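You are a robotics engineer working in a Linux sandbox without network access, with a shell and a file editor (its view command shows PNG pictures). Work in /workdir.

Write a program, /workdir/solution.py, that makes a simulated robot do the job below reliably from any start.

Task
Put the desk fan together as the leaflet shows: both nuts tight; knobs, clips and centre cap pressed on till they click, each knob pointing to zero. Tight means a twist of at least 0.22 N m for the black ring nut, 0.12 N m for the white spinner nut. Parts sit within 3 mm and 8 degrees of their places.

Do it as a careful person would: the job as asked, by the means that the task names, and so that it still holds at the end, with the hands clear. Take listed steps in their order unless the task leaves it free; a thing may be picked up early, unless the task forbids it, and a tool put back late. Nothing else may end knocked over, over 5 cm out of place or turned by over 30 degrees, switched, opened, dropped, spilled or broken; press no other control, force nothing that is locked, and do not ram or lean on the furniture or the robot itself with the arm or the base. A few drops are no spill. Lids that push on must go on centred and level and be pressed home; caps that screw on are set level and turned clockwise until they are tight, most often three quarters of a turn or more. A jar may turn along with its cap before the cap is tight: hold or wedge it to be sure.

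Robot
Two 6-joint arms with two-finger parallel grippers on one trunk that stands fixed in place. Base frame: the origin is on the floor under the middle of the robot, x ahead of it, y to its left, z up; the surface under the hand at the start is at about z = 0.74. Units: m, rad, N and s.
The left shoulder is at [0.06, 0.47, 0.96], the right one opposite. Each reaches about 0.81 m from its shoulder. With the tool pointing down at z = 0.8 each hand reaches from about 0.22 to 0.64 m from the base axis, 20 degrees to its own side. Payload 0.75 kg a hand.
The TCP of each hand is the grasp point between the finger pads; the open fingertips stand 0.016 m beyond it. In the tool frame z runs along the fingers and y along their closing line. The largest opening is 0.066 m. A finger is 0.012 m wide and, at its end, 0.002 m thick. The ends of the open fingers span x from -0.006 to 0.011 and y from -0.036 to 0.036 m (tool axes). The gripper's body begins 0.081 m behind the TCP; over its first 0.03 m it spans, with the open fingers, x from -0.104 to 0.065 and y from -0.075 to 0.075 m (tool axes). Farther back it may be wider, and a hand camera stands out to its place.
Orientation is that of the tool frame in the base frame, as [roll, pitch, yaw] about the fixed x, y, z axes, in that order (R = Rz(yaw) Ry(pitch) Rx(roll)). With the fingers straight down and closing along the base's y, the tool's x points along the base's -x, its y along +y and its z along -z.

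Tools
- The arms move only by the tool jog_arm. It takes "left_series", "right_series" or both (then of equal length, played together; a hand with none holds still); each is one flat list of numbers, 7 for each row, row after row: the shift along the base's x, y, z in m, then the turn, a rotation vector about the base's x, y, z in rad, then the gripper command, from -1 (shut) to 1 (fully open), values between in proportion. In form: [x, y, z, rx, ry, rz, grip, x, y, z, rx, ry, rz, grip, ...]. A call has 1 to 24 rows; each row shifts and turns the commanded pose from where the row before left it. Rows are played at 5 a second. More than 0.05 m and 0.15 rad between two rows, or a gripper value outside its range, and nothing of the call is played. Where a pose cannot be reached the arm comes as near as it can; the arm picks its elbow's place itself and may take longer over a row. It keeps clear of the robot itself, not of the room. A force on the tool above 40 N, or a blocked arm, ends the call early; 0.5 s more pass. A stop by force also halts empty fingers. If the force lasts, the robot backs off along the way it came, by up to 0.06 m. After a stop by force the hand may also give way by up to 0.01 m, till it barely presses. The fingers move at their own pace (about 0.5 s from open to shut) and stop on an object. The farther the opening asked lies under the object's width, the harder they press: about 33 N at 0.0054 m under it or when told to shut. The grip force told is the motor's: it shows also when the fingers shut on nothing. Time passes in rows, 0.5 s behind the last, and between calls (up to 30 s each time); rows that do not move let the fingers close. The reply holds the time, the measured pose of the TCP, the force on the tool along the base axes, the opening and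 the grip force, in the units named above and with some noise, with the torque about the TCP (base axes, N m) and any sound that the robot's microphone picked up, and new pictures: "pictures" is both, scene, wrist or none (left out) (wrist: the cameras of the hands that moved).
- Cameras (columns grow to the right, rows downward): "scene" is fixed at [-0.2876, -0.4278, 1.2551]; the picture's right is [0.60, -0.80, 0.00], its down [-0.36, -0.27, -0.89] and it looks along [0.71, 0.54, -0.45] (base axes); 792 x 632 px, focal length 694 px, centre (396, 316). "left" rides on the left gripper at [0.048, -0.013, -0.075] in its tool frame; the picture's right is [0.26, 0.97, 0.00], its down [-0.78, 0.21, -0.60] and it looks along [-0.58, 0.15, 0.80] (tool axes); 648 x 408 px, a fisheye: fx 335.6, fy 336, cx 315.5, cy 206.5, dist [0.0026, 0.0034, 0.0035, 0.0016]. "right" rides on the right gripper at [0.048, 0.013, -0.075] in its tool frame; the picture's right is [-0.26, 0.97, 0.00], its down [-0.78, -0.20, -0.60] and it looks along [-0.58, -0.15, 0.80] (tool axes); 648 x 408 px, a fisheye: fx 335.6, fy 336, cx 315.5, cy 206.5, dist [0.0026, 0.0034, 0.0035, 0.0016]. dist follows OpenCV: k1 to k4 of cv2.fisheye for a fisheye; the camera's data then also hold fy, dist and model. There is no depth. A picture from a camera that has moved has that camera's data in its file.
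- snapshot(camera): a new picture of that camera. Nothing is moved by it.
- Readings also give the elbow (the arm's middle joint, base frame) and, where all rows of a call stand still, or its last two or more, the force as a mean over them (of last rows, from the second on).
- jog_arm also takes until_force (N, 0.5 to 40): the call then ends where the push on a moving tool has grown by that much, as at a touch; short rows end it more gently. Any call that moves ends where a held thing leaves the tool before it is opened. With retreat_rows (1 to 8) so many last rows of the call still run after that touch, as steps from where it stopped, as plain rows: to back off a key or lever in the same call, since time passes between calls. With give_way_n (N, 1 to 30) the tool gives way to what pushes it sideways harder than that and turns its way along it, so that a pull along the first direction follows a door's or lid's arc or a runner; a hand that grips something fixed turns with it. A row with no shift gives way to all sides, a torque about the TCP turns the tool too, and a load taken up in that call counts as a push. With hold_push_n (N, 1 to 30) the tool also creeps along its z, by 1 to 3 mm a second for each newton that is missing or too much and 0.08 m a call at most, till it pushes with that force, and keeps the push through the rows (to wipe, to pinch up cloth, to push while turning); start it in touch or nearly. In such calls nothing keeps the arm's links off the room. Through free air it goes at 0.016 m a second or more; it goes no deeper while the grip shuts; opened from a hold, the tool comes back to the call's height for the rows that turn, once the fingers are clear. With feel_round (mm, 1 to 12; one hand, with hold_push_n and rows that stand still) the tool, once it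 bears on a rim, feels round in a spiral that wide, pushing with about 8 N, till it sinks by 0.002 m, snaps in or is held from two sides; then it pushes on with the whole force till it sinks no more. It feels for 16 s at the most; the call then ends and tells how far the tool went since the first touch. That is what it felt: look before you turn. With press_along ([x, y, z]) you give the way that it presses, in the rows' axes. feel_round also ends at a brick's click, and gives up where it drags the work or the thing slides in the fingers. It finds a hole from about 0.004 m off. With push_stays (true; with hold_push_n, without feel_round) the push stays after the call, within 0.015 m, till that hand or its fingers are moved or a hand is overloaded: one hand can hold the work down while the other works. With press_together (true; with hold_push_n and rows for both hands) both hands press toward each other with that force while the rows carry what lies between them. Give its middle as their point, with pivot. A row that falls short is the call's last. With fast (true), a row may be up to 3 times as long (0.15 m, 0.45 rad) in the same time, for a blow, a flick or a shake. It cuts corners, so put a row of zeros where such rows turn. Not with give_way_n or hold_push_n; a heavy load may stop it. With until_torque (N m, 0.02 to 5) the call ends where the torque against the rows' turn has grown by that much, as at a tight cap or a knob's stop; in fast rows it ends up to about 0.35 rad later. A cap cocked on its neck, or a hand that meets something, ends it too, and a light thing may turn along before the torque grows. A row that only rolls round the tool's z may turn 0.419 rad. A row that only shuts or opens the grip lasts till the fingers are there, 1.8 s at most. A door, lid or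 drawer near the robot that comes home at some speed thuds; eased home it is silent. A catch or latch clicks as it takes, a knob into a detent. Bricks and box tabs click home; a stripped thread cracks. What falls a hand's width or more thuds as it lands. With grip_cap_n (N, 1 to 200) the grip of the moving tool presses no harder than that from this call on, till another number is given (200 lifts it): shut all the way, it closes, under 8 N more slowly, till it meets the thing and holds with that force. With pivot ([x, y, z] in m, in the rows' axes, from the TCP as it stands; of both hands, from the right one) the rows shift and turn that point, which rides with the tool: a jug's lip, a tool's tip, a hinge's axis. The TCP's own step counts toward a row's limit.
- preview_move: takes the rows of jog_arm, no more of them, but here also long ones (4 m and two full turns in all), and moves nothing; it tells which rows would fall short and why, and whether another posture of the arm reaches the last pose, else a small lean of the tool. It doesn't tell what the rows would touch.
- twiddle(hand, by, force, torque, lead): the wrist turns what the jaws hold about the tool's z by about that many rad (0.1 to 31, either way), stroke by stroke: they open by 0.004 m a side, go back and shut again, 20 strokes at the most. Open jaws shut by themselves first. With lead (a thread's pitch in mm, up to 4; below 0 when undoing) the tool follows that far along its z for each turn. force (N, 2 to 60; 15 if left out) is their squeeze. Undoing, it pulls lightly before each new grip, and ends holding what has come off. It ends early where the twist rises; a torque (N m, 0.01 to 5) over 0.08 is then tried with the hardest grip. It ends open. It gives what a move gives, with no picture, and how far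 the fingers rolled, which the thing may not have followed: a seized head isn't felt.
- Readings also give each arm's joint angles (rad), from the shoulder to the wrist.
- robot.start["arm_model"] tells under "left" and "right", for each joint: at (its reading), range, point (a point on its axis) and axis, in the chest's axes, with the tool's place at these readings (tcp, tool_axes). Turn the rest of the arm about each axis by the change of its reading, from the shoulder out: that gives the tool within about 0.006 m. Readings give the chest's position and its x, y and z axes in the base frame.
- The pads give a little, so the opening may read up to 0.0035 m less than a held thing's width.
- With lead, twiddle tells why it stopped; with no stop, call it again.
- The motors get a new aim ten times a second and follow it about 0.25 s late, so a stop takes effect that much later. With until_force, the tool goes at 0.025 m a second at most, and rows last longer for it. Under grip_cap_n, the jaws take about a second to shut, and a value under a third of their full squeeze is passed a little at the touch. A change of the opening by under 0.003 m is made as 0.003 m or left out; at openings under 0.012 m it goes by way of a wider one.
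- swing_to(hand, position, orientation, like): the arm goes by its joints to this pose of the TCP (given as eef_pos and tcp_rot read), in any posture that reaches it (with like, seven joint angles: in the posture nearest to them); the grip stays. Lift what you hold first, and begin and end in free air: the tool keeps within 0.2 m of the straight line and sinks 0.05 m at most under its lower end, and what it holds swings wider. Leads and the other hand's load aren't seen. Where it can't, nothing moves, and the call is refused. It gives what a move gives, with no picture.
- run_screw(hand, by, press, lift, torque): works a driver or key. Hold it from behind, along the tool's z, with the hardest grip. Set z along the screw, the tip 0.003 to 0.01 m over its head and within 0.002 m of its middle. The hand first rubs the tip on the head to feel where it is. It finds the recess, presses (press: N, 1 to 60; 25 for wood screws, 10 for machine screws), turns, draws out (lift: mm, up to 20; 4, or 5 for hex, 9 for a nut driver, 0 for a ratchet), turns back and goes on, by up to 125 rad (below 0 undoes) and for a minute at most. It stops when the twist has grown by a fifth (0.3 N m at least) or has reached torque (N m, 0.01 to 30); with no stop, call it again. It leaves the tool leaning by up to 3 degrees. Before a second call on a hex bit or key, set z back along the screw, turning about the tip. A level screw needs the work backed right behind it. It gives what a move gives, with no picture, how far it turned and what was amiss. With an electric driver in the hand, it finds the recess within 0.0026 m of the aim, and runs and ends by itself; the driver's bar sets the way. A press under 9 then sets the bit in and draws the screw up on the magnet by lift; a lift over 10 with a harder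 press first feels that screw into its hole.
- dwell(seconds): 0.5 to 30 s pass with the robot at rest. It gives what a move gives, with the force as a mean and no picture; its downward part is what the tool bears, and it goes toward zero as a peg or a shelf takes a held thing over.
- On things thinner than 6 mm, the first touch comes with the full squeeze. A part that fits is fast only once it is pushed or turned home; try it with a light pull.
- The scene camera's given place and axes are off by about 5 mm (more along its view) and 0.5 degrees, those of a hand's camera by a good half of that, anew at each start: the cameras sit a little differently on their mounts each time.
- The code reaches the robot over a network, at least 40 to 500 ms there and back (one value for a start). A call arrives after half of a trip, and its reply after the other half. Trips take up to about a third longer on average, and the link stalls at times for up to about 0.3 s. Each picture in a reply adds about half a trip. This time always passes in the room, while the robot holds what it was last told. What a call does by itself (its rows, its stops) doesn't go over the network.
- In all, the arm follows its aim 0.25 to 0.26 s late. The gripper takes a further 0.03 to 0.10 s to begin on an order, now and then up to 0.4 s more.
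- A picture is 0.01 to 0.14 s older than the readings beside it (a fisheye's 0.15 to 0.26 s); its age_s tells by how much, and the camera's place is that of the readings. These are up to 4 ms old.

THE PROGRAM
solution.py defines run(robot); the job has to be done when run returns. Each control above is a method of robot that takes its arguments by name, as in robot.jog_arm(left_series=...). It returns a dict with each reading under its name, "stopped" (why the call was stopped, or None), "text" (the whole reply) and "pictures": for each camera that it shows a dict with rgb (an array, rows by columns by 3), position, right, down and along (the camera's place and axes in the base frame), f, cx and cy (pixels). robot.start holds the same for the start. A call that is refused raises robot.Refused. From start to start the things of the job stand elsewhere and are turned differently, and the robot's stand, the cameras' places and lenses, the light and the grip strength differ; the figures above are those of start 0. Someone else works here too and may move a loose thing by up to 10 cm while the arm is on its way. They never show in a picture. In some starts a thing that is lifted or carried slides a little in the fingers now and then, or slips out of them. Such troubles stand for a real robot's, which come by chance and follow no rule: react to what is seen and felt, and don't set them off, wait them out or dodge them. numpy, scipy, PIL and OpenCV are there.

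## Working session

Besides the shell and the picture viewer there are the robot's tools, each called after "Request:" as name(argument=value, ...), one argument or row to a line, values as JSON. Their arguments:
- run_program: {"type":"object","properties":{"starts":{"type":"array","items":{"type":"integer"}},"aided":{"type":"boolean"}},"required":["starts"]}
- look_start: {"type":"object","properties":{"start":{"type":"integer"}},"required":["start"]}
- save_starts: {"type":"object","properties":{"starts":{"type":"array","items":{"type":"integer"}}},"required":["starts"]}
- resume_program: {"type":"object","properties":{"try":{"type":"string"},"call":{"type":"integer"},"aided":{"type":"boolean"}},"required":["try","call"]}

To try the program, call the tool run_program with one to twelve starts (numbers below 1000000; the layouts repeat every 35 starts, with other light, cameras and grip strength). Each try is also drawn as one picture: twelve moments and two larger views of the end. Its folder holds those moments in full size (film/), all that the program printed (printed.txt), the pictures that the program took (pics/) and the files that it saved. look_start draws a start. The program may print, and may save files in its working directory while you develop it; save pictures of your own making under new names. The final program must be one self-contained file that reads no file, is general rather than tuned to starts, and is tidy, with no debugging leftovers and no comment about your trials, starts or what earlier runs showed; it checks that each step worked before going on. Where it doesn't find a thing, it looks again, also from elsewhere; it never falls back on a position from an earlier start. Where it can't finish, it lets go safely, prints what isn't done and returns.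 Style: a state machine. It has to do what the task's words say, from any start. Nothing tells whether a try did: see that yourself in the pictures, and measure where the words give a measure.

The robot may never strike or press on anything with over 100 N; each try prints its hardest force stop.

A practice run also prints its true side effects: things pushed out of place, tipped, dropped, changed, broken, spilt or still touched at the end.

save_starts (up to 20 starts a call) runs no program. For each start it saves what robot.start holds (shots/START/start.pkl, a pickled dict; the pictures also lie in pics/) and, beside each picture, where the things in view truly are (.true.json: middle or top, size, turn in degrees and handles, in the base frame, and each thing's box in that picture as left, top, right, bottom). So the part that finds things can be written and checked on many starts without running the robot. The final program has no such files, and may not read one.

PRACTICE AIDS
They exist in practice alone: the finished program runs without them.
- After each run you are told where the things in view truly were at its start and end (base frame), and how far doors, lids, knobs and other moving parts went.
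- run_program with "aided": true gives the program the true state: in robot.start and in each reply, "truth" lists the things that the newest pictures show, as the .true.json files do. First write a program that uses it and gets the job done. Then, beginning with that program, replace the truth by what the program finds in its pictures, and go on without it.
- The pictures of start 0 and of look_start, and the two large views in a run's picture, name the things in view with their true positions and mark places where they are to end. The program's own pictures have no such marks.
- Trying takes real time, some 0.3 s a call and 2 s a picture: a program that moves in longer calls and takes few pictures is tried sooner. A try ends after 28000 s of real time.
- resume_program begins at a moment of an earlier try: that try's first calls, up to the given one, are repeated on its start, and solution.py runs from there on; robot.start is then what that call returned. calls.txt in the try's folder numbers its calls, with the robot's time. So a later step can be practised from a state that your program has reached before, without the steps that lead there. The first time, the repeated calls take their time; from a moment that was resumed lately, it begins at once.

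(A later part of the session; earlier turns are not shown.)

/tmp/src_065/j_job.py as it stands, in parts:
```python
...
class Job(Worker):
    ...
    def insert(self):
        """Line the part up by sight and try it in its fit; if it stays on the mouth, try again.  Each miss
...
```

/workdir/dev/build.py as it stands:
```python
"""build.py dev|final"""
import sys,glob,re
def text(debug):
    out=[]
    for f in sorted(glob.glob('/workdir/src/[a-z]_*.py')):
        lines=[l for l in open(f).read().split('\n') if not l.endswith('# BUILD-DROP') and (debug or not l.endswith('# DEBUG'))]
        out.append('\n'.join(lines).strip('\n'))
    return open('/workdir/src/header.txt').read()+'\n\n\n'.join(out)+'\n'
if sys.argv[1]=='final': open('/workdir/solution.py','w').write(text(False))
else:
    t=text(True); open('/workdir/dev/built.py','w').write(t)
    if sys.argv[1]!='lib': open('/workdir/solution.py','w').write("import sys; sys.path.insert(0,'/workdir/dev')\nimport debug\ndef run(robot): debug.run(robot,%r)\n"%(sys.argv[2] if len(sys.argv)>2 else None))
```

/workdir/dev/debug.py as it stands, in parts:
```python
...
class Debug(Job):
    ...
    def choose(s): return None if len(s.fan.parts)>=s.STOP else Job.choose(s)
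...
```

View /workdir/runs/066_start235/film.png

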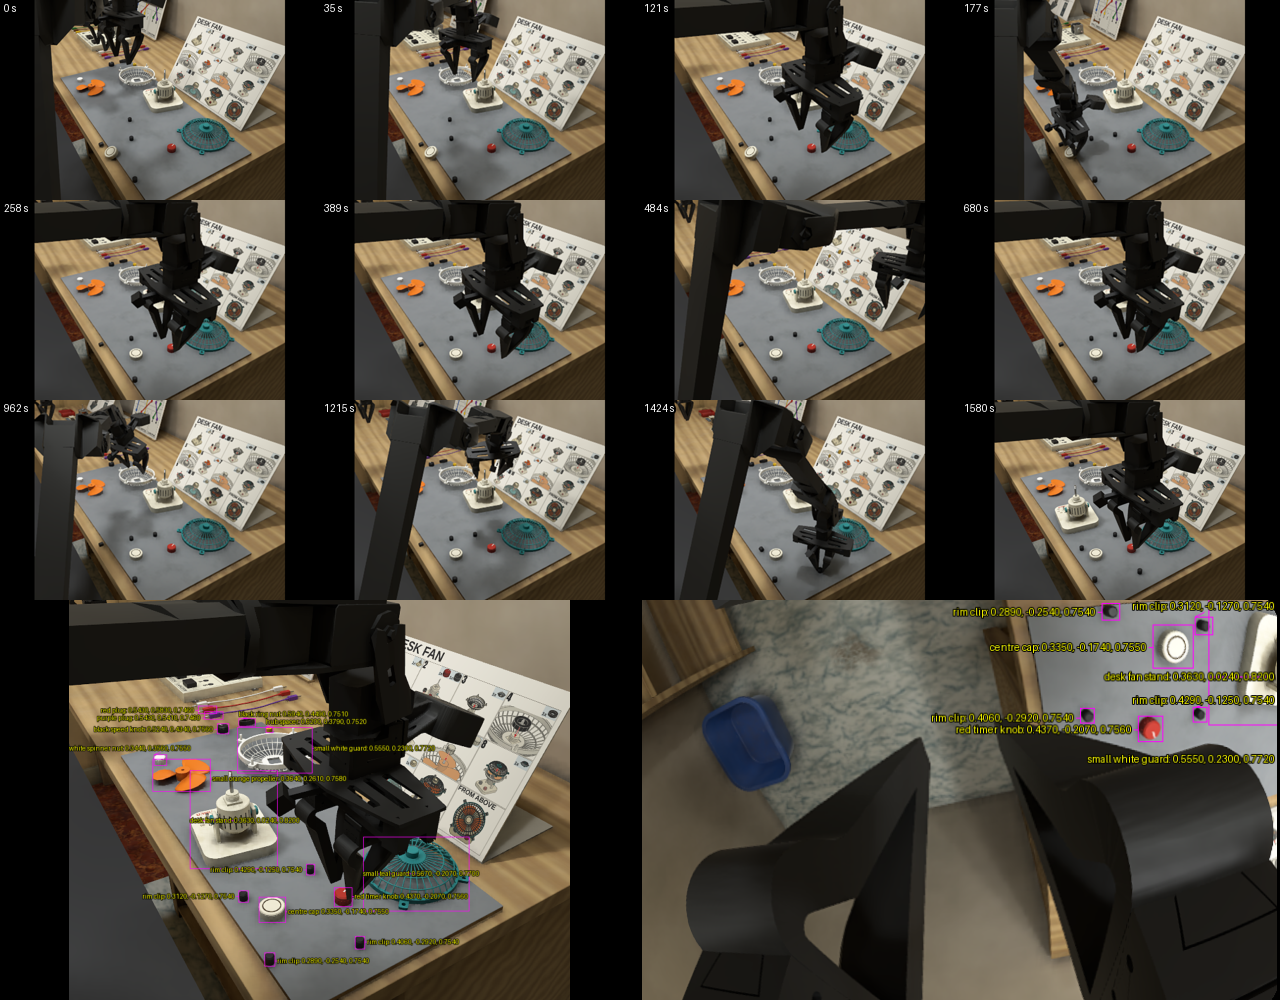

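View /workdir/view/c.jpg

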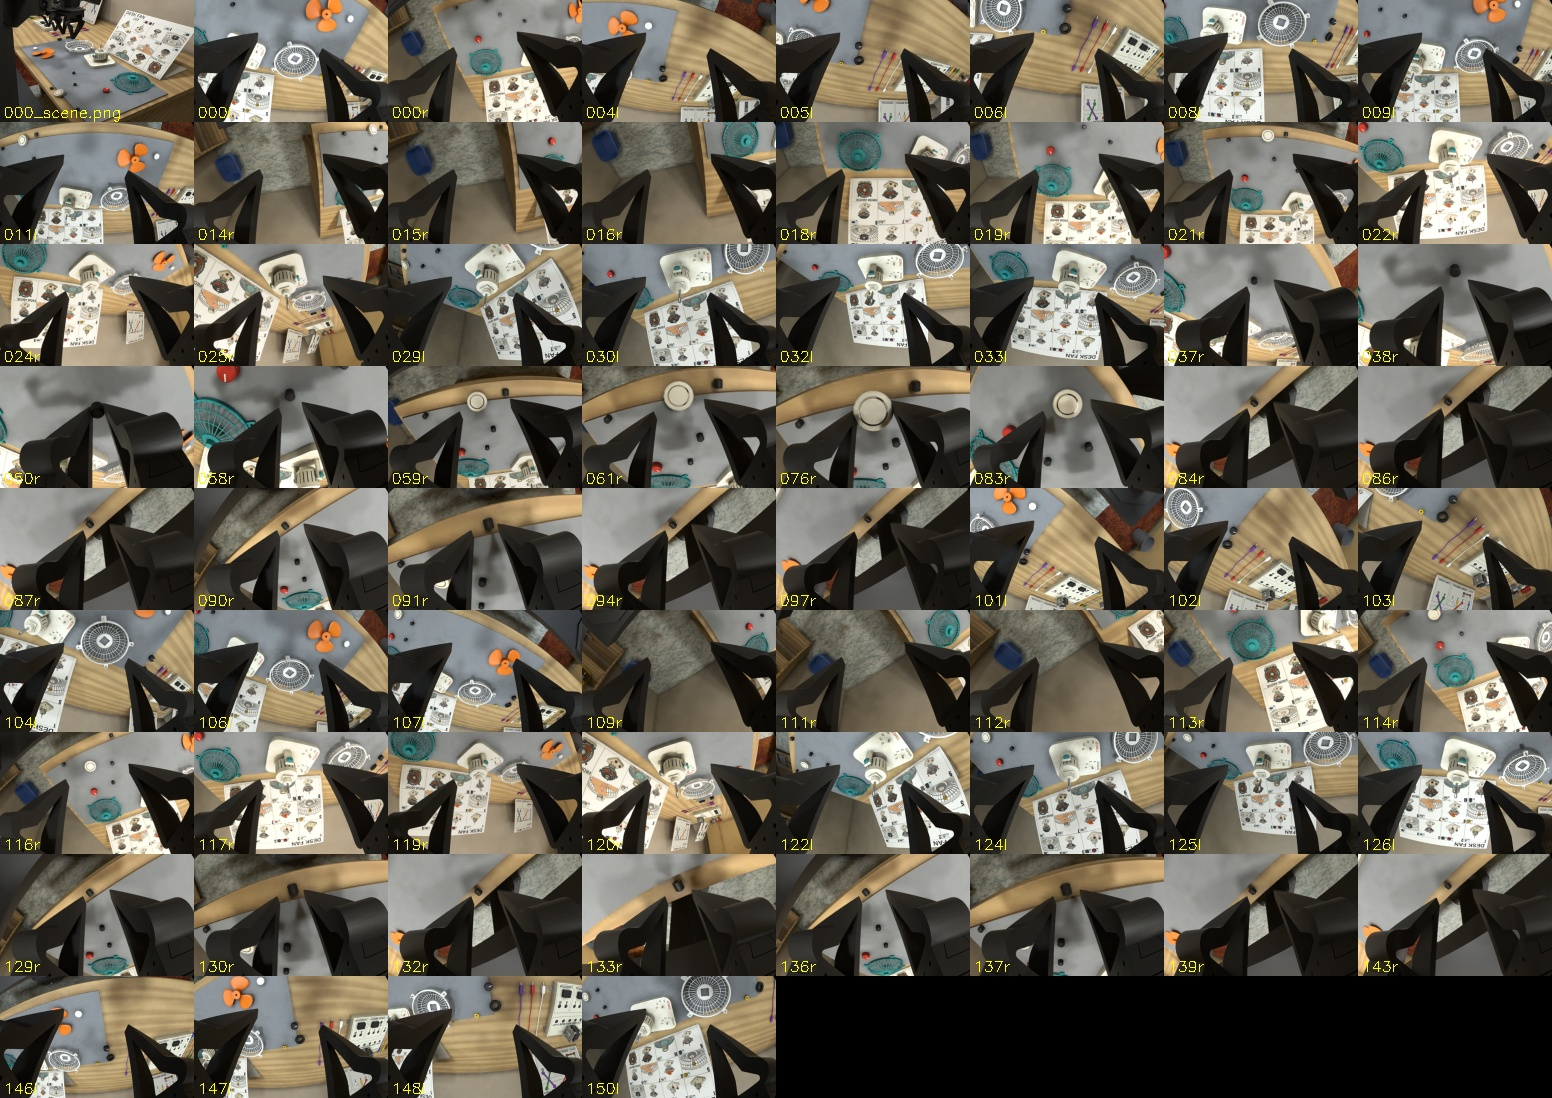

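```bash
cd /workdir; cat dev/raw.py; python dev/raw.py runs/066_start235 220 10 420 170 1.9 084r 086r 087r 090r 091r 094r 097r 133r; cat src/g_finding.py
```

```text
"""raw.py run x0 y0 x1 y1 scale name1 name2 ... (like 773r) -> view/c.jpg"""
import sys,cv2,numpy as np
run=sys.argv[1]; x0,y0,x1,y1=map(int,sys.argv[2:6]); s=float(sys.argv[6]); ims=[]
for n in sys.argv[7:]:
    im=cv2.imread(f"{run}/pics/{int(n[:-1]):03d}_{dict(r='right',l='left')[n[-1]]}.png")[y0:y1,x0:x1]; im=cv2.resize(im,None,fx=s,fy=s,interpolation=cv2.INTER_CUBIC); cv2.putText(im,n,(5,25),0,.8,(0,255,255),2); ims.append(im)
c=max(1,min(len(ims),1500//ims[0].shape[1]))
while len(ims)%c: ims.append(ims[0]*0)
cv2.imwrite('view/c.jpg',np.vstack([np.hstack(ims[i:i+c]) for i in range(0,len(ims),c)]))
from f_arm import *  # BUILD-DROP

# ----------------------------------------------------------------------------------------------
# Finding things.  Pictures are laid flat onto a map of the table; a part's colour and size tell
# where it may be, and its edges tell how it lies.
# ----------------------------------------------------------------------------------------------

TABLE_Z, BOARD_Z = 0.74, 0.748
BOARD_HALF = np.array([0.175, 0.39])
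BOWL = Body([Solid(82, (25, 40))])  # the white guard, taken as opaque
CELL = 2 * MM
MAP = np.stack(np.meshgrid(np.arange(0.16, 0.76, CELL), np.arange(-0.68, 0.68, CELL), indexing="ij"), -1)


def overhead(view, z):
    """The picture's log colours on the map at this height; not a number where it shows nothing."""
    points = lifted(MAP.reshape(-1, 2), z)
    pixels = view.project(apply(inverse(view.pose), points))
    offsets = view.pose[:3, 3] - points
    seen = view.sees(pixels) & (offsets[:, 2] > (0.5 if view.fisheye else 0.2) * norm(offsets, axis=1))
    logs = np.log(view.colours(pixels.reshape(MAP.shape)) + 12)
    logs[~seen.reshape(MAP.shape[:2])] = np.nan
    return logs


def standing_out(logs, kind):
    """For each cell, in how many directions a small part's tint is stronger inside its outline than outside."""
    tint = cv2.GaussianBlur(logs @ kind.tint[0], (0, 0), 0.6)
    total, known = np.zeros((2, *tint.shape), np.float32)
    for angle in np.arange(16) * math.pi / 8:
        inner, outer = (np.roll(tint, np.round(along(angle)[:2] * radius / CELL).astype(int), (0, 1))
                        for radius in (0.65 * kind.radius, 1.1 * kind.radius + 6 * MM))
        contrast = np.tanh((inner - outer) / np.float32(0.35))
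        shown = np.isfinite(contrast)
        total += np.where(shown, contrast, 0)
        known += shown
    enough = known >= 11
    return enough * cv2.dilate(enough * total / np.maximum(known, 14), np.ones((3, 3), np.uint8)), enough


def tinted(logs, kind, inset):
    """For each cell, how far its colour departs from the board's toward a large part's tint."""
    known = np.isfinite(logs[..., 0])
    sample = logs[known & (inset > 20 * MM)]
    if len(sample) < 1500:
        return np.zeros((2, *known.shape))
    excess = (np.nan_to_num(logs - np.median(sample, 0)) @ kind.tint.T).min(-1)
    if kind is WHITE_GUARD:
        excess = cv2.morphologyEx(np.clip(excess, -0.3, 1), cv2.MORPH_TOPHAT, np.ones((4, 4), np.uint8)) * (excess > 0.2)
    return np.array([np.clip(excess - 0.1, 0, 1) * ((inset > 0) | (kind.tint is not BRIGHT)), known])


def likelihoods(views, kinds, board):
    """For each kind, a map of how well the pictures agree that such a part lies there."""
    sums = {kind: np.zeros((2, *MAP.shape[:2]), np.float32) for kind in kinds}
    inset, near = board.inset(MAP), board.near(MAP)
    for view in views:
        low, high = overhead(view, BOARD_Z + 7 * MM), overhead(view, BOARD_Z + 22 * MM)
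        for kind in sums:
            sums[kind] += standing_out(low, kind) if kind.small else tinted(high, kind, inset) * near
    return {kind: cv2.GaussianBlur(total / (seen + 0.4), (0, 0), 1.5 if kind.small else 0.4 * kind.radius / CELL)
            for kind, (total, seen) in sums.items()}


def peaks(scores, apart, count):
    """The best places of a map with their scores, at least so far apart."""
    scores = scores * (scores == cv2.dilate(scores, np.ones((5, 5), np.uint8)))
    for _ in range(count):
        best = np.unravel_index(np.argmax(scores), scores.shape)
        if scores[best] <= 0:
            return
        yield MAP[best], float(scores[best])
        scores = np.where(norm(MAP - MAP[best], axis=-1) < apart, 0, scores)


class Board:
    """The grey board that the parts lie on or next to, and its log colour in each hand's camera."""

    def __init__(self, views):
        slopes, samples = [], {}
        for view in views:
            logs = overhead(view, BOARD_Z)
            slopes.append(np.clip(np.gradient(cv2.GaussianBlur(logs @ np.float32([-1, 0, 1]), (0, 0), 1)), -0.05, 0.05))
            samples.setdefault(view.arm, []).append(logs[::4, ::4].copy())
        slopes = (np.nansum(slopes, 0) / (np.isfinite(slopes).sum(0) + 1)).astype(np.float32)
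        middle = (np.array(MAP.shape[:2]) - 1) / 2
        half = np.round(BOARD_HALF / CELL).astype(int)
        options = []
        for yaw in np.arange(-10, 10.1, 0.5) * DEG:
            spin = rot_z(yaw)[:2, :2]
            warp = np.c_[spin.T, middle[::-1] - spin.T @ middle[::-1]]
            score = 0
            for axis in (0, 1):
                slope = cv2.warpAffine(slopes[axis], warp, MAP.shape[1::-1], flags=cv2.INTER_LINEAR | cv2.WARP_INVERSE_MAP)
                line = cv2.blur(slope, (2 * half[1], 1) if axis == 0 else (1, 2 * half[0]), borderType=cv2.BORDER_CONSTANT)
                score = score + np.roll(line, half[axis], axis) - np.roll(line, -half[axis], axis)
            best = np.unravel_index(np.argmax(score), score.shape)
            options.append((score[best], yaw, MAP[0, 0] + (middle + spin @ (best - middle)) * CELL))
        _, yaw, centre = max(options, key=lambda option: option[0])
        self.pose = pose([*centre, BOARD_Z], rot_z(yaw))
        inner = self.inset(MAP[::4, ::4]) > 20 * MM
        self.tones = {arm: np.nanmedian(np.array(logs)[:, inner], (0, 1)) for arm, logs in samples.items()}

    def local(self, points):
        return (np.asarray(points)[..., :2] - self.pose[:2, 3]) @ self.pose[:2, :2]

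    def inset(self, points):
        """How far inside the board's edge these points lie."""
        return (BOARD_HALF - np.abs(self.local(points))).min(-1)

    def near(self, points):
        """Which points lie on the board or beside it, short of the leaflet behind."""
        return (self.inset(points) > -0.16) & (np.abs(self.local(points)[..., 0] + 0.015) < BOARD_HALF[0] + 0.055)

    def ground(self, points):
        return np.where(self.inset(points) > -3 * MM, BOARD_Z, TABLE_Z)

    def outward(self, point):
        """The heading of the nearest edge."""
        local = self.local(point)
        axis = np.argmin(BOARD_HALF - np.abs(local))
        return heading(self.pose[:2, axis] * np.sign(local[axis]))


def lying(kind, place, rotation, ground):
    """The pose of a part, turned so, whose middle is over the place and whose foot is at that height."""
    where = pose([*place, 0] - rotation[:, 2] * kind.height / 2, rotation)
    return raised(where, ground - apply(where, kind.skin)[:, 2].min())


def ways_to_lie(kind, place, board):
    """Groups of poses in which such a part may rest at the place, each with how far it may tilt
    from them and how likely it is."""
    spins = [rot_z(yaw * DEG) for yaw in range(0, 1 if kind.small else kind.period, 15)]
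    inset = board.inset(place)
    grounds = [z for z, near in ((BOARD_Z, inset > -10 * MM), (TABLE_Z, inset < 10 * MM - 0.8 * kind.radius)) if near]
    groups = [([lying(kind, place, spin, z) for spin in spins], 0.5 * DEG, 1.0) for z in grounds]
    if -kind.radius - 10 * MM < inset < 10 * MM:
        out = board.outward(place)
        least = math.asin(min((BOARD_Z - TABLE_Z) / (2 * kind.radius), 1))
        tips = [rot_z(out) @ rot_y(tilt) for tilt in least * np.array([1.1, 1.5, 1.9]) if tilt < 50 * DEG]
        groups.append(([lying(kind, place, tip @ spin, TABLE_Z) for tip in tips for spin in spins], 4 * DEG, 0.93))
    if kind.small:
        sides = [rot_z(yaw * DEG) @ rot_y(90 * DEG) for yaw in range(0, 180, 20)]
        groups.append(([lying(kind, place, side, board.ground(place)) for side in sides], 1 * DEG, 0.85))
    return groups


def spun(where, kind, step):
    """The pose turned about its own axis through all that the kind's symmetry leaves open."""
    return [where @ round_about(yaw) for yaw in range(0, kind.period or 1, step)]


def pointed(view, where):
    """A knob's pose, turned so that its y runs along the light mark on its top."""
    turns = spun(where, SPEED_KNOB, 5)
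    mark = np.linspace((0, 3, 16), (0, 9.5, 16), 6) * MM
    pixels = np.array([view.project(apply(inverse(view.pose) @ turned, mark)) for turned in turns])
    light = view.colours(pixels)[..., 1] * view.sees(pixels.reshape(-1, 2)).reshape(pixels.shape[:2])
    return turns[np.argmax(light.mean(1))]


def pin_down(view, kind, guesses, shift, twist, reach=0.0, blockers=()):
    """Like sight, and with a second search for the turn about the axis where small marks alone show it."""
    fit = sight(view, kind.body, guesses, shift, twist, reach, blockers)
    if kind in KNOBS:
        return sight(view, kind.body, [pointed(view, fit.pose)], shift, twist, 0.0, blockers)
    if kind.small or not reach:
        return fit
    again = sight(view, kind.body, spun(fit.pose, kind, kind.period // 18), shift, twist, 5 * MM, blockers)
    return max(fit, again, key=lambda fit: fit.support)


def end_for_end(views, kind, where):
    """The pose, turned over if the end that shows best says so: the blind hole is in the underside."""
    ends = [(sense * unit(apply(inverse(where), view.pose[:3, 3]) - z * UP)[2], sense, z, view)
            for view in views for z, sense in ((kind.height - 0.8 * MM, 1), (0.0, -1))]
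    facing, sense, z, view = max(ends, key=lambda end: end[0])
    if kind not in (*KNOBS, SPINNER_NUT, CLIP, CAP) or facing < 0.35:
        return where
    seen = sight(view, kind.body, [where], 4 * MM, 1 * DEG, 7 * MM)
    rings = [lifted(rounded_outline(*[share * kind.radius] * 3, 12)[0], z) for share in (0.12, 0.65)]
    centre, around = (view.colours(view.project(apply(seen.where, ring))).mean(1) + 5 for ring in rings)
    hollow = np.median(centre) < 0.76 * np.quantile(around, 0.3)
    return where @ pose(kind.height * UP, DOWN) if seen.support > 0.45 and hollow == (sense > 0) else where


def examine(views, kind, place, board, reach, blockers=()):
    """How well these pictures agree on such a part near the place, and the best fit of it."""
    options = []
    for guesses, tilt, odds in ways_to_lie(kind, place, board):
        fits = [pin_down(view, kind, guesses, (reach, reach, 1 * MM), (tilt, tilt, 10 * DEG), reach, blockers) for view in views]
        best = max(fits, key=lambda fit: fit.support)
        apart = np.mean([min(norm(Thing(kind, fit.pose).middle - Thing(kind, best.pose).middle), 8 * MM) for fit in fits])
        options.append((np.mean([fit.support for fit in fits]) * odds - apart / (25 * MM), best))
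    return max(options, key=lambda option: option[0])


def colour_fits(views, thing, board):
    """Whether a small part, taken against the board's grey, has the colour of its kind."""
    middle = UP * thing.kind.height / 2
    points = apply(thing.pose, middle + 0.7 * (thing.kind.skin - middle))
    logs = [np.log(view.colours(view.project(apply(inverse(view.pose), points))) + 12) - board.tones[view.arm] for view in views]
    red, green, blue = np.median(logs, (0, 1))
    return norm((np.array([green, red - green, blue - green]) - COLOURS[thing.kind]) / (0.4, 0.17, 0.3)) < 2


def best_views(views, kind, place, others=()):
    """The pictures that show most of such a part at the place, the nearest and fullest first.  The stand
    may hide it, and a white part cannot be told from the white guard before it."""
    def share(view):
        seen = view.sees(view.project(apply(inverse(view.pose), points)))
        for other in others:
            if other.kind is STAND or other.kind is WHITE_GUARD and kind in (SPINNER_NUT, CAP):
                back = inverse(other.pose)
                seen &= ~(STAND.body if other.kind is STAND else BOWL).hides(apply(back, points), apply(back, view.pose[:3, 3]), 0)
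        return seen.mean()

    points = kind.skin[::7] + [*place, BOARD_Z]
    shares = {view: share(view) for view in views}
    return sorted((view for view in views if shares[view] > (0.95 if kind.small else 0.5)),
                  key=lambda view: norm(view.pose[:3, 3] - points.mean(0)) / shares[view])


def find_things(views, kinds, board, known=()):
    """The parts of these kinds that the pictures show besides those that are known.  Larger ones
    are sought first, since a piece of one may look like a smaller one."""
    things, maps = [], likelihoods(views, kinds, board)
    find_things.options = []  # DEBUG
    for kind in sorted(maps, key=lambda kind: -kind.radius):
        others = [*known, *things]
        blockers = [(thing.kind.body, thing.pose) for thing in others if not thing.kind.small]
        options = []
        for place, score in peaks(maps[kind] * board.near(MAP), min(2 * kind.radius, 50 * MM), 20):
            if score < 0.3 * kind.small or sum(support > 0.72 for support, _ in options) >= kinds.count(kind):
                break
            showing = best_views(views, kind, place, others)[:3]
            if showing and not any(thing.covers(place) for thing in others):
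                agreed, fit = examine(showing, kind, place, board, 7 * MM if kind.small else 30 * MM, blockers)
                thing, support = Thing(kind, fit.pose), (fit.support + agreed) / 2
                options.append((support * (0.5 + 0.6 * score) * colour_fits(showing, thing, board) if kind.small else support, thing))
                find_things.options.append((thing, options[-1][0], score))  # DEBUG
        options.sort(key=lambda option: -option[0])
        things += [thing for support, thing in options[:kinds.count(kind)] if support > 0.5]
    return things


def level_at(x, y, yaw):
    return pose([x, y, BOARD_Z], rot_z(yaw))


def find_landmarks(views, board):
    """The stand and the guards on the board, from cameras that may be some degrees off."""
    marks = []
    find_landmarks.log = []  # DEBUG
    for kind, scores in likelihoods(views, (STAND, *GUARDS), board).items():
        for place, _ in peaks(scores, 70 * MM, 5):
            fits = [pin_down(view, kind, spun(level_at(*place, 0), kind, 15), 20 * MM, (3 * DEG, 3 * DEG, 10 * DEG), 55 * MM)
                    for view in best_views(views, kind, place)[:3]]
            best = max(fits, key=lambda fit: fit.support, default=Fit(None))
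            find_landmarks.log.append((kind.name[:5], [round(f.support, 2) for f in fits]))  # DEBUG
            if best.support > 0.56:
                marks.append(Thing(kind, level_at(*best.pose[:2, 3], yaw_of(best.pose))))
                break
    return marks


class Gauge:
    """Finds each arm's joint offsets from how large parts that stand on the board show in its pictures."""

    def __init__(self, arms):
        self.arms, self.sightings = arms, []
        self.places = np.zeros((0, 3))

    def misses(self, x, sightings):
        errors, places = dict(zip(self.arms, x[:18].reshape(2, 9))), x[18:].reshape(-1, 3)
        rows = [(errors[arm] - USUAL_ERRORS) / np.repeat([0.04, 2 * MM, 4 * MM], [6, 2, 1]) for arm in self.arms]
        rows.append((places - self.places).ravel())
        for arm, joints, number, where, weight in sightings:
            camera = arm.tool_at(joints, errors[arm]) @ arm.mount
            miss = weight @ difference(inverse(camera) @ level_at(*places[number]), where)
            rows.append(miss / (1 + miss @ miss / 40) ** 0.25)
        return np.concatenate(rows)

    def add(self, marks, views, doubt):
        """Take these pictures of the marks into account.  The marks may lie off by the doubt."""
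        first = len(self.places)
        self.places = np.r_[self.places, [[*mark.pose[:2, 3], yaw_of(mark.pose)] for mark in marks]]
        for reach in (doubt, 8 * MM):
            twist, sightings = reach / 0.5, list(self.sightings)
            for number, mark in enumerate(marks, first):
                for view in best_views(views, mark.kind, mark.pose[:2, 3]):
                    guesses = [mark.pose @ pose(rotation=rot_z(yaw)) for yaw in (0, -twist, twist)]
                    fit = sight(view, mark.kind.body, guesses, reach / 2, twist, reach)
                    if fit.support > 0.55 and fit.count > 150:
                        weight = np.linalg.cholesky(np.linalg.inv(fit.covariance + spread_of(0.3 * MM, 0.002))).T
                        sightings.append((view.arm, view.joints, number, fit.where, weight))
            x = np.r_[self.arms[0].errors, self.arms[1].errors, self.places.ravel()]
            x = least_squares(self.misses, x, x_scale=0.01, args=(sightings,), max_nfev=15).x
            self.arms[0].errors, self.arms[1].errors = x[:18].reshape(2, 9)
            self.places = x[18:].reshape(-1, 3)
            for mark, place in zip(marks, self.places[first:]):
                mark.pose = level_at(*place)
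            for view in views:
                view.arm.locate(view)
        self.sightings = sightings

    @property
    def sure(self):
        return all(sum(sighting[0] is arm for sighting in self.sightings) >= 3 for arm in self.arms)
```

View /workdir/view/c.jpg

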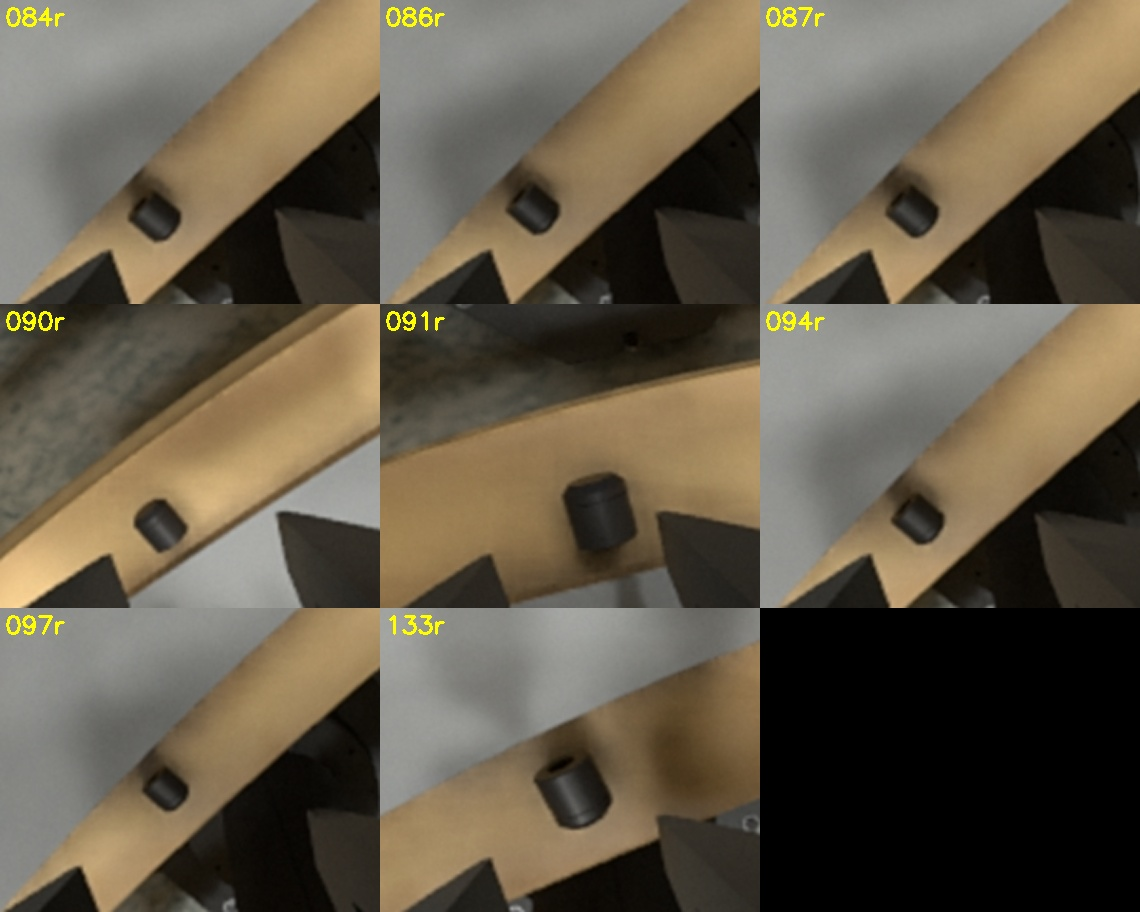

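```bash
cd /workdir; python dev/build.py lib; cat > solution.py <<'E'
import sys; sys.path.insert(0,'/workdir/dev')
import debug
from debug import *
def run(robot):
    old=Debug.choose
    Debug.choose=lambda s: None if s.link.robot.n>135 else old(s)
    Debug.choose.__name__='choose'
    debug.run(robot)
E
```

```text
(no output)
```

Request:
run_program(
  starts=[235],
  aided=true,
)

```text
start 235: the program ran to its end; ended at 592 s after 138 calls; force stops 0; side effects: none; picture: runs/067_start235/film.png
truly, at the start (base frame, m): desk fan stand middle [0.561, 0.038, 0.82], turned 166.0 degrees; small white guard middle [0.555, 0.23, 0.772], turned 76.0 degrees; hub spacer middle [0.62, 0.379, 0.752], turned 127.0 degrees; small orange propeller middle [0.364, 0.261, 0.758], turned -90.0 degrees; small teal guard middle [0.567, -0.207, 0.77], turned -92.0 degrees; black speed knob middle [0.524, 0.434, 0.756], turned 23.0 degrees; red timer knob middle [0.437, -0.207, 0.756], turned -69.0 degrees; black ring nut middle [0.594, 0.449, 0.751], turned 156.0 degrees; white spinner nut middle [0.344, 0.356, 0.755], turned -14.0 degrees; rim clip middle [0.357, -0.102, 0.754], turned -30.0 degrees; rim clip middle [0.289, -0.254, 0.754], turned -114.0 degrees; rim clip middle [0.268, -0.071, 0.746], turned -89.0 degrees; rim clip middle [0.397, -0.011, 0.754], turned -84.0 degrees; centre cap middle [0.278, -0.128, 0.754], turned -123.0 degrees; grey work board middle [0.457, 0.047, 0.744], turned -90.0 degrees; leaflet middle [0.773, -0.036, 0.873], turned -88.0 degrees
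truly, at the end (base frame, m): desk fan stand middle [0.561, 0.038, 0.82], turned 166.0 degrees; small white guard middle [0.555, 0.23, 0.772], turned 76.0 degrees; hub spacer middle [0.62, 0.379, 0.752], turned 127.0 degrees; small orange propeller middle [0.364, 0.261, 0.758], turned -90.0 degrees; small teal guard middle [0.567, -0.207, 0.77], turned -92.0 degrees; red timer knob middle [0.437, -0.207, 0.756], turned -69.0 degrees; black ring nut middle [0.594, 0.449, 0.751], turned 156.0 degrees; white spinner nut middle [0.344, 0.356, 0.755], turned -14.0 degrees; rim clip middle [0.357, -0.102, 0.754], turned -30.0 degrees; rim clip middle [0.289, -0.254, 0.754], turned -114.0 degrees; rim clip middle [0.268, -0.071, 0.746], turned -89.0 degrees; rim clip middle [0.427, -0.125, 0.754], turned -111.0 degrees; centre cap middle [0.333, -0.176, 0.755], turned -67.0 degrees; grey work board middle [0.457, 0.047, 0.744], turned -90.0 degrees; purple plug middle [0.543, 0.541, 0.746], turned 90.0 degrees; red plug middle [0.543, 0.583, 0.746], turned 90.0 degrees
Setback in step 'approach': the clip is not where it was
Setback in step 'approach': the clip is not where it was
Not done: speed knob, timer knob, white guard, ring nut, spacer, propeller, spinner nut, teal guard, clip, cli
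```

```bash
cd /workdir; cp dev/final_065.py solution.py; cut -c1-200 runs/067_start235/log.txt | grep -v "== "; cat src/c_view.py; grep -n -B1 -A4 "^CLIP" src/e_parts.py
```

```text
[23]   gauge [16, 13] [-1.8  0.1  0.2  3.3 -1.5 -1.9] [-0.2  0.3  0.3 -1.5  2.  -0.1] F=[ 0.9 -1.7  3.5] gap=66.1 
   stand [553.3  10.7] 165 things whi(555,223) tea(562,-214) pro(366,263) rin(598,444)/15 cen(274,-129)/15 spe(528,428) tim(433,-209) spi(347,354) spa(624,371) cli(395,-16) cli(354,-105) cli(282,-258)
   PLAN clip right at [395.7 -16.7] lean 10 cost 0.1 FERRY [ 424. -128.]
[25]   loose sup 0.96/62 d [ 0.3  3.6 -1.4  0.4 -0.1  0. ] at [396.  -13.1 746.6] yaw 0 tilt 0 TRUE [397. -11. 754.] yaw -84.0 tilt 0
[26]   loose sup 0.86/62 d [-1.5 -0.9  2.  -0.4  0.  -0. ] at [394.5 -13.9 748.6] yaw -0 tilt 0 TRUE [397. -11. 754.] yaw -84.0 tilt 0
[33]   shut [ 4.5  0.3 21.1] F=[-3.8 -6.4  0.2] gap=11.9 
[34]   held sup 0.95/27 d [ 0.8  0.8  0.1 -0.1 -0.1 -0. ]  
[40]   loose sup 0.91/62 d [-0.9 -0.3  1.5  0.2  0.2 27.4] at [ 423.5 -128.4  749.4] yaw 0 tilt 0 TRUE [ 427. -125.  754.] yaw -111.0 tilt 0
   PLAN centre cap right at [ 274.5 -129.6] lean -0 cost 0.1 FERRY [ 328. -176.]
[41]   loose sup 0.94/180 d [ 1.4 -0.2  2.8 -0.  -8.   0. ] at [ 277.8 -129.7  748.1] yaw -180 tilt 23 TRUE [ 278. -128.  754.] yaw -123.0 tilt 22
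   PLAN centre cap right at [ 275.  -129.7] lean -0 cost 0.0 FERRY [ 328. -176.]
[42]   loose sup 0.94/180 d [-0.4 -0.4 -0.1 -0.4  1.7 -1.3] at [ 277.4 -130.1  748. ] yaw 179 tilt 22 TRUE [ 278. -128.  754.] yaw -123.0 tilt 22
[43]   loose sup 0.87/168 d [-0.2  0.4  0.9  1.2 -1.5 -2.2] at [ 277.2 -129.7  748.9] yaw 178 tilt 23 TRUE [ 278. -128.  754.] yaw -123.0 tilt 22
[52]   shut [-0.5 -0.7 19.4] F=[1.4 1.6 0.3] gap=36.7 
[53]   held sup 0.76/145 d [-0.  -0.3 -0.3 -1.   0.5 -0.4]  
[61]   loose sup 0.81/168 d [  0.2   0.   -1.4   0.9   2.2 116.6] at [ 328.7 -177.4  748.7] yaw -4 tilt 0 TRUE [ 333. -176.  755.] yaw -67.0 tilt 0
   PLAN clip right at [263.1 -73. ] lean -10 cost 0.3 FERRY [ 381.5 -268.9]
[62]   loose sup 0.95/62 d [ 2.9  0.1 -1.1  0.   0.   5.3] at [272.3 -73.5 745. ] yaw 180 tilt 90 TRUE [268. -71. 746.] yaw -89.0 tilt 90
[63]   loose sup 0.72/62 d [-2.7  0.5 -1.   0.5 45.6 -5.8] at [269.5 -73.1 744. ] yaw 175 tilt 44 TRUE [268. -71. 746.] yaw -89.0 tilt 90
   PLAN clip right at [265.2 -72.5] lean -0 cost 0.7 FERRY [ 376. -272.]
[65]   loose sup 0.43/62 d [-1.5 -0.6 -0.1 -0.3  0.1 -8.9] at [268.  -73.7 743.9] yaw 166 tilt 44 TRUE [268. -71. 746.] yaw -89.0 tilt 90
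Setback in step 'approach': the clip is not where it was
[91]   gauge [30, 24] [-1.8 -0.   0.3  3.2 -1.5 -1.9] [-0.2  0.2  0.3 -1.5  2.  -0.1] F=[ 0.9 -1.7  2.7] gap=66.1 
   stand [553.3  10.9] 165 things whi(555,224) tea(562,-214) pro(365,264) rin(601,444)/16 cen(329,-178) spe(528,429) tim(433,-211) spi(346,355) spa(623,373) cli(423,-130) cli(355,-107) cli(282,-257) c
   PLAN clip right at [263.1 -72.8] lean -10 cost 0.3 FERRY [ 405.5 -292.9]
[93]   loose sup 0.95/62 d [ 2.7  0.  -1.1  0.   0.1  3.3] at [272.  -73.2 745.2] yaw 179 tilt 90 TRUE [268. -71. 746.] yaw -89.0 tilt 90
[94]   loose sup 0.68/62 d [-1.9  0.9 -1.2 -0.1 44.  -3.5] at [270.2 -72.4 744. ] yaw 177 tilt 46 TRUE [268. -71. 746.] yaw -89.0 tilt 90
   PLAN clip right at [265.7 -71.9] lean -0 cost 1.2 FERRY [ 400. -296.]
[96]   loose sup 0.45/62 d [-2.  -0.9  0.  -0.4  0.1 -9.5] at [268.1 -73.2 744. ] yaw 168 tilt 46 TRUE [268. -71. 746.] yaw -89.0 tilt 90
Setback in step 'approach': the clip is not where it was
[122]   gauge [47, 38] [-1.8 -0.   0.3  3.3 -1.5 -1.9] [-0.2  0.2  0.4 -1.6  2.  -0.1] F=[-0.2 -0.9  3.4] gap=66.1 
   stand [553.   10.7] 165 things whi(555,223) tea(562,-214) pro(366,263) rin(598,441)/17 cen(329,-178) spe(527,428) tim(433,-211) spi(346,354) spa(623,371) cli(423,-129) cli(352,-105) cli(284,-254) c
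   PLAN clip right at [265.2 -72.5] lean -0 cost 0.8 FERRY [ 400. -296.]
[135]   loose sup 0.86/62 d [ -0.9   2.2   1.6  -1.4 -46.4   3.7] at [268.7 -70.9 745.6] yaw 177 tilt 91 TRUE [268. -71. 746.] yaw -89.0 tilt 90
   PLAN clip right at [262.4 -70.6] lean -10 cost 0.8 FERRY [ 405.5 -292.9]
[137]   loose sup 0.94/62 d [ 3.6 -3.1 -0.9 -0.   0.7  2. ] at [272.2 -74.  744.7] yaw 179 tilt 90 TRUE [268. -71. 746.] yaw -89.0 tilt 90
[138]   loose sup 0.71/62 d [-2.5  1.3 -0.6  0.3 45.6 -4.8] at [269.7 -72.7 744.2] yaw 176 tilt 44 TRUE [268. -71. 746.] yaw -89.0 tilt 90
Not done: speed knob, timer knob, white guard, ring nut, spacer, propeller, spinner nut, teal guard, clip, clip, clip, clip, centre cap
from b_shapes import *  # BUILD-DROP

# ----------------------------------------------------------------------------------------------
# Pictures, and the fitting of bodies to their edges.
# ----------------------------------------------------------------------------------------------


class View:
    """One picture with its lens.  Points are given in the camera's frame (right, down, along)."""

    def __init__(self, picture):
        self.smooth = cv2.GaussianBlur(np.asarray(picture["rgb"], np.uint16) * 256, (0, 0), 0.7)
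        self.height, self.width = self.smooth.shape[:2]
        axes = np.c_[picture["right"], picture["down"], picture["along"]]
        self.pose = pose(picture["position"], Rotation.from_matrix(axes).as_matrix())
        self.fisheye = picture.get("model") == "fisheye"
        self.focal = np.array([picture["f"], picture.get("fy", picture["f"])], float)
        self.centre = np.array([picture["cx"], picture["cy"]], float) - (0 if self.fisheye else 0.5)
        self.bend = np.r_[np.asarray(picture.get("dist", np.zeros(4)), float)[3::-1], 1]
        self.free = np.ones((self.height, self.width), bool)

    def project(self, points):
        points = np.asarray(points, float)
        if not self.fisheye:
            return points[..., :2] / np.maximum(points[..., 2:], 1e-6) * self.focal + self.centre
        aside = np.hypot(points[..., :1], points[..., 1:2]) + 1e-12
        angle = np.arctan2(aside, points[..., 2:])
        return points[..., :2] * (angle * np.polyval(self.bend, angle ** 2) / aside) * self.focal + self.centre

    def rays(self, pixels):
        flat = (np.asarray(pixels, float) - self.centre) / self.focal
        bent = np.hypot(flat[..., :1], flat[..., 1:]) + 1e-12
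        angle = bent if self.fisheye else np.arctan(bent)
        for _ in range(5 if self.fisheye else 0):
            angle = bent / np.polyval(self.bend, angle ** 2)
        return np.concatenate([flat / bent * np.sin(angle), np.cos(angle)], axis=-1)

    def sees(self, pixels, border=3):
        """Which pixels lie in the picture and are not covered by the hand."""
        column, row = np.round(np.nan_to_num(pixels)).astype(int).T
        inside = (column >= border) & (column < self.width - border) & (row >= border) & (row < self.height - border)
        return inside & self.free[np.clip(row, 0, self.height - 1), np.clip(column, 0, self.width - 1)]

    def colours(self, pixels):
        pixels = np.asarray(pixels, np.float32)
        grid = pixels.reshape(-1, 1, 2) if pixels.ndim < 3 else pixels.reshape(len(pixels), -1, 2)
        found = cv2.remap(self.smooth, grid, None, cv2.INTER_LINEAR, borderMode=cv2.BORDER_REPLICATE)
        return found.reshape(pixels.shape[:-1] + (3,)) / np.float32(256)


# For each look, the mix of log colours that falls where an edge is crossed from the inside.
FALLING = np.array([[0, 0, 0], [0.2, 0.3, 0.5], [-0.4, -0.4, -0.2], [-1, 0.5, 0.5], [1, 0, -1]], np.float32)


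def edge_strength(inner, outer, looks):
    """How strongly the colours on the two sides speak of an edge with that look."""
    mean = (inner + outer).sum(-1) / 6
    strength = norm(inner - outer, axis=-1) / np.sqrt(mean + 12)
    fall = np.einsum("n...c,nc->n...", np.log((inner + 12) / (outer + 12)), FALLING[looks])
    plain = (looks == ANY).reshape((-1,) + (1,) * (fall.ndim - 1))
    return np.where(plain | (fall > 0), strength, 0)


class Outline:
    """The edges of a body as they should lie in a picture.  `blockers` are (body, pose) pairs."""

    def __init__(self, view, body, where, blockers=()):
        points, tangents, outward, looks = body.edges(inverse(where)[:3, 3])
        points = apply(where, points)
        seen = view.sees(view.project(points))
        for other, other_where in blockers:
            back = inverse(other_where)
            seen[seen] = ~other.hides(apply(back, points[seen]), back[:3, 3], 1.0 * MM)
        self.points, self.looks = points[seen], looks[seen]
        self.pixels = view.project(self.points)
        self.slopes = np.stack([view.project(self.points + 1e-5 * axis) - self.pixels for axis in np.eye(3)], 2) / 1e-5
        tangents, outward = (np.einsum("nij,nj->ni", self.slopes, v[seen] @ where[:3, :3].T) for v in (tangents, outward))
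        normals = tangents[:, ::-1] * [1, -1] / np.maximum(norm(tangents, axis=1), 1e-9)[:, None]
        self.normals = normals * np.where((normals * outward).sum(1) < 0, -1, 1)[:, None]

    def __len__(self):
        return len(self.points)

    def profiles(self, view, reach, step=0.5):
        """Offsets along the normals, in pixels, and the edge strength at each."""
        span = round(1 / step)
        offsets = np.arange(-round(reach / step) - span, round(reach / step) + span + 1) * step
        colours = view.colours(self.pixels[:, None] + offsets[:, None] * self.normals[:, None])
        return offsets[span:-span], edge_strength(colours[:, :-2 * span], colours[:, 2 * span:], self.looks)

    def match(self, view, spread):
        """For each point, how far off the likeliest edge lies along its normal, and how sure that is."""
        offsets, strength = self.profiles(view, 2.5 * spread + 1)
        before, middle, after = strength[:, :-2], strength[:, 1:-1], strength[:, 2:]
        sure = np.where((middle > before) & (middle >= after), middle ** 2 / (middle ** 2 + 1.5), 0)
        best = np.argmax(sure * np.exp(-0.5 * (offsets[1:-1] / (1.5 * spread)) ** 2), axis=1)
        pick = np.arange(len(self)), best
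        curve = np.minimum(before[pick] - 2 * middle[pick] + after[pick], -1e-6)
        shift = np.clip(0.5 * (before[pick] - after[pick]) / curve, -1, 1)
        return offsets[1:-1][best] + shift * (offsets[1] - offsets[0]), sure[pick]

    def jacobian(self, origin):
        """How the points move along their normals for a step of the body in the camera's frame."""
        by_shift = np.einsum("ni,nij->nj", self.normals, self.slopes)
        return np.c_[by_shift, np.cross(self.points - origin, by_shift)]


CHANCE = 0.3  # the support that an outline may get from edges which are not its own


class Fit:
    """A pose in the camera's frame, its covariance, and the share of the edges that bear it out."""

    def __init__(self, where, covariance=None, support=0.0, count=0):
        self.where, self.covariance, self.support, self.count = where, covariance, support, count
        self.merit = (support - CHANCE) * count


def spread_of(shift, twist, axes=None):
    """Covariance of a pose from standard deviations along the given axes."""
    frame = np.kron(np.eye(2), np.eye(3) if axes is None else axes)
    return frame @ np.diag(np.r_[np.resize(shift, 3), np.resize(twist, 3)] ** 2) @ frame.T


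def fit_edges(view, body, where, expected, covariance, blockers=(), spreads=(4, 3, 2, 1.5, 1, 0.8, 0.8)):
    """Draw the body's pose onto the picture's edges, held by what is expected of it."""
    prior = np.linalg.inv(covariance)
    fit = Fit(where, covariance)
    for spread in spreads:
        outline = Outline(view, body, where, blockers)
        if len(outline) < 8:
            return Fit(where, covariance)
        offsets, sure = outline.match(view, spread)
        jacobian = outline.jacobian(where[:3, 3])
        wanted = difference(expected, where)
        step = np.zeros(6)
        for _ in range(4):
            misses = offsets - jacobian @ step
            weights = sure / (1 + (misses / spread) ** 2) ** 2 / max(spread, 1.0) ** 2
            information = jacobian.T @ (jacobian * weights[:, None]) + prior
            step = np.linalg.solve(information, jacobian.T @ (weights * offsets) + prior @ wanted)
        where = nudged(where, step)
        support = float(np.mean(sure * np.exp(-0.5 * (offsets - jacobian @ step) ** 2)))
        fit = Fit(where, np.linalg.inv(information), support, len(outline))
    return fit


def slide(view, body, where, reach, blockers=()):
    """Search the picture round a pose for the best match of the body's outline, by turning the
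    camera.  Returns the score and the pose."""
    outline = Outline(view, body, where, blockers)
    if len(outline) < 8:
        return 0.0, where
    chosen = np.unique(np.linspace(0, len(outline) - 1, 160).astype(int))
    stride = max(1.5, reach / 12)
    line = np.arange(-math.ceil(reach / stride), math.ceil(reach / stride) + 1) * stride
    shifts = np.stack(np.meshgrid(line, line), -1).reshape(-1, 2)
    pixels = outline.pixels[chosen, None] + shifts
    across = outline.normals[chosen, None] * (0.6 + 0.6 * stride)
    strength = edge_strength(view.colours(pixels - across), view.colours(pixels + across), outline.looks[chosen])
    scores = (strength ** 2 / (strength ** 2 + 6)).mean(0)
    best = np.argmax(scores)
    middle = outline.pixels.mean(0)
    swing = turn_between(view.rays(middle), view.rays(middle + shifts[best]))
    return float(scores[best]), pose(rotation=swing) @ where


def sight(view, body, guesses, shift, twist, reach=0.0, blockers=(), tries=3):
    """The best fit near any of the guessed poses, all in the base frame.  Shift and twist say how
    far it may be from its guess, and the reach how far round each guess the picture is searched."""
    back = inverse(view.pose)
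    blockers = [(other, back @ where) for other, where in blockers]
    covariance = spread_of(shift, twist, back[:3, :3])
    starts = [(0.0, back @ guess, back @ guess) for guess in guesses]
    if reach:
        pixels = reach * view.focal[0] / norm(starts[0][1][:3, 3])
        starts = [(*slide(view, body, guess, pixels, blockers), guess) for _, _, guess in starts]
        starts = sorted(starts, key=lambda start: -start[0])[:tries]
    fits = [fit_edges(view, body, start, guess, covariance, blockers) for _, start, guess in starts]
    best = max(fits, key=lambda fit: fit.merit)
    best.pose = view.pose @ best.where
    return best
114-                  hoops((76, 14), (70, 22), (60, 28), (45, 32), (33, 33)))
115:CLIP = Kind("clip", Body([Solid(6.25, (0, 11.4), DARK, "tbs", pitch=1, chamfer=1.2)]), 6.35, 12.6, BLACK, (12.7, 8.5, 4.5))
116-CAP = Kind("centre cap", lid_body(19.1, 12.7, Solid(13.95, (13.9, 14), DARK, "t", pitch=2, solid=False),
117-                                  Solid(12.15, (13.9, 14), LIGHT, "t", pitch=2, solid=False)),
118-           19.1, 14, WHITE, (38.2, 8, 4))
119-# The log colours of the small parts against grey: lightness, redness and blueness.
```

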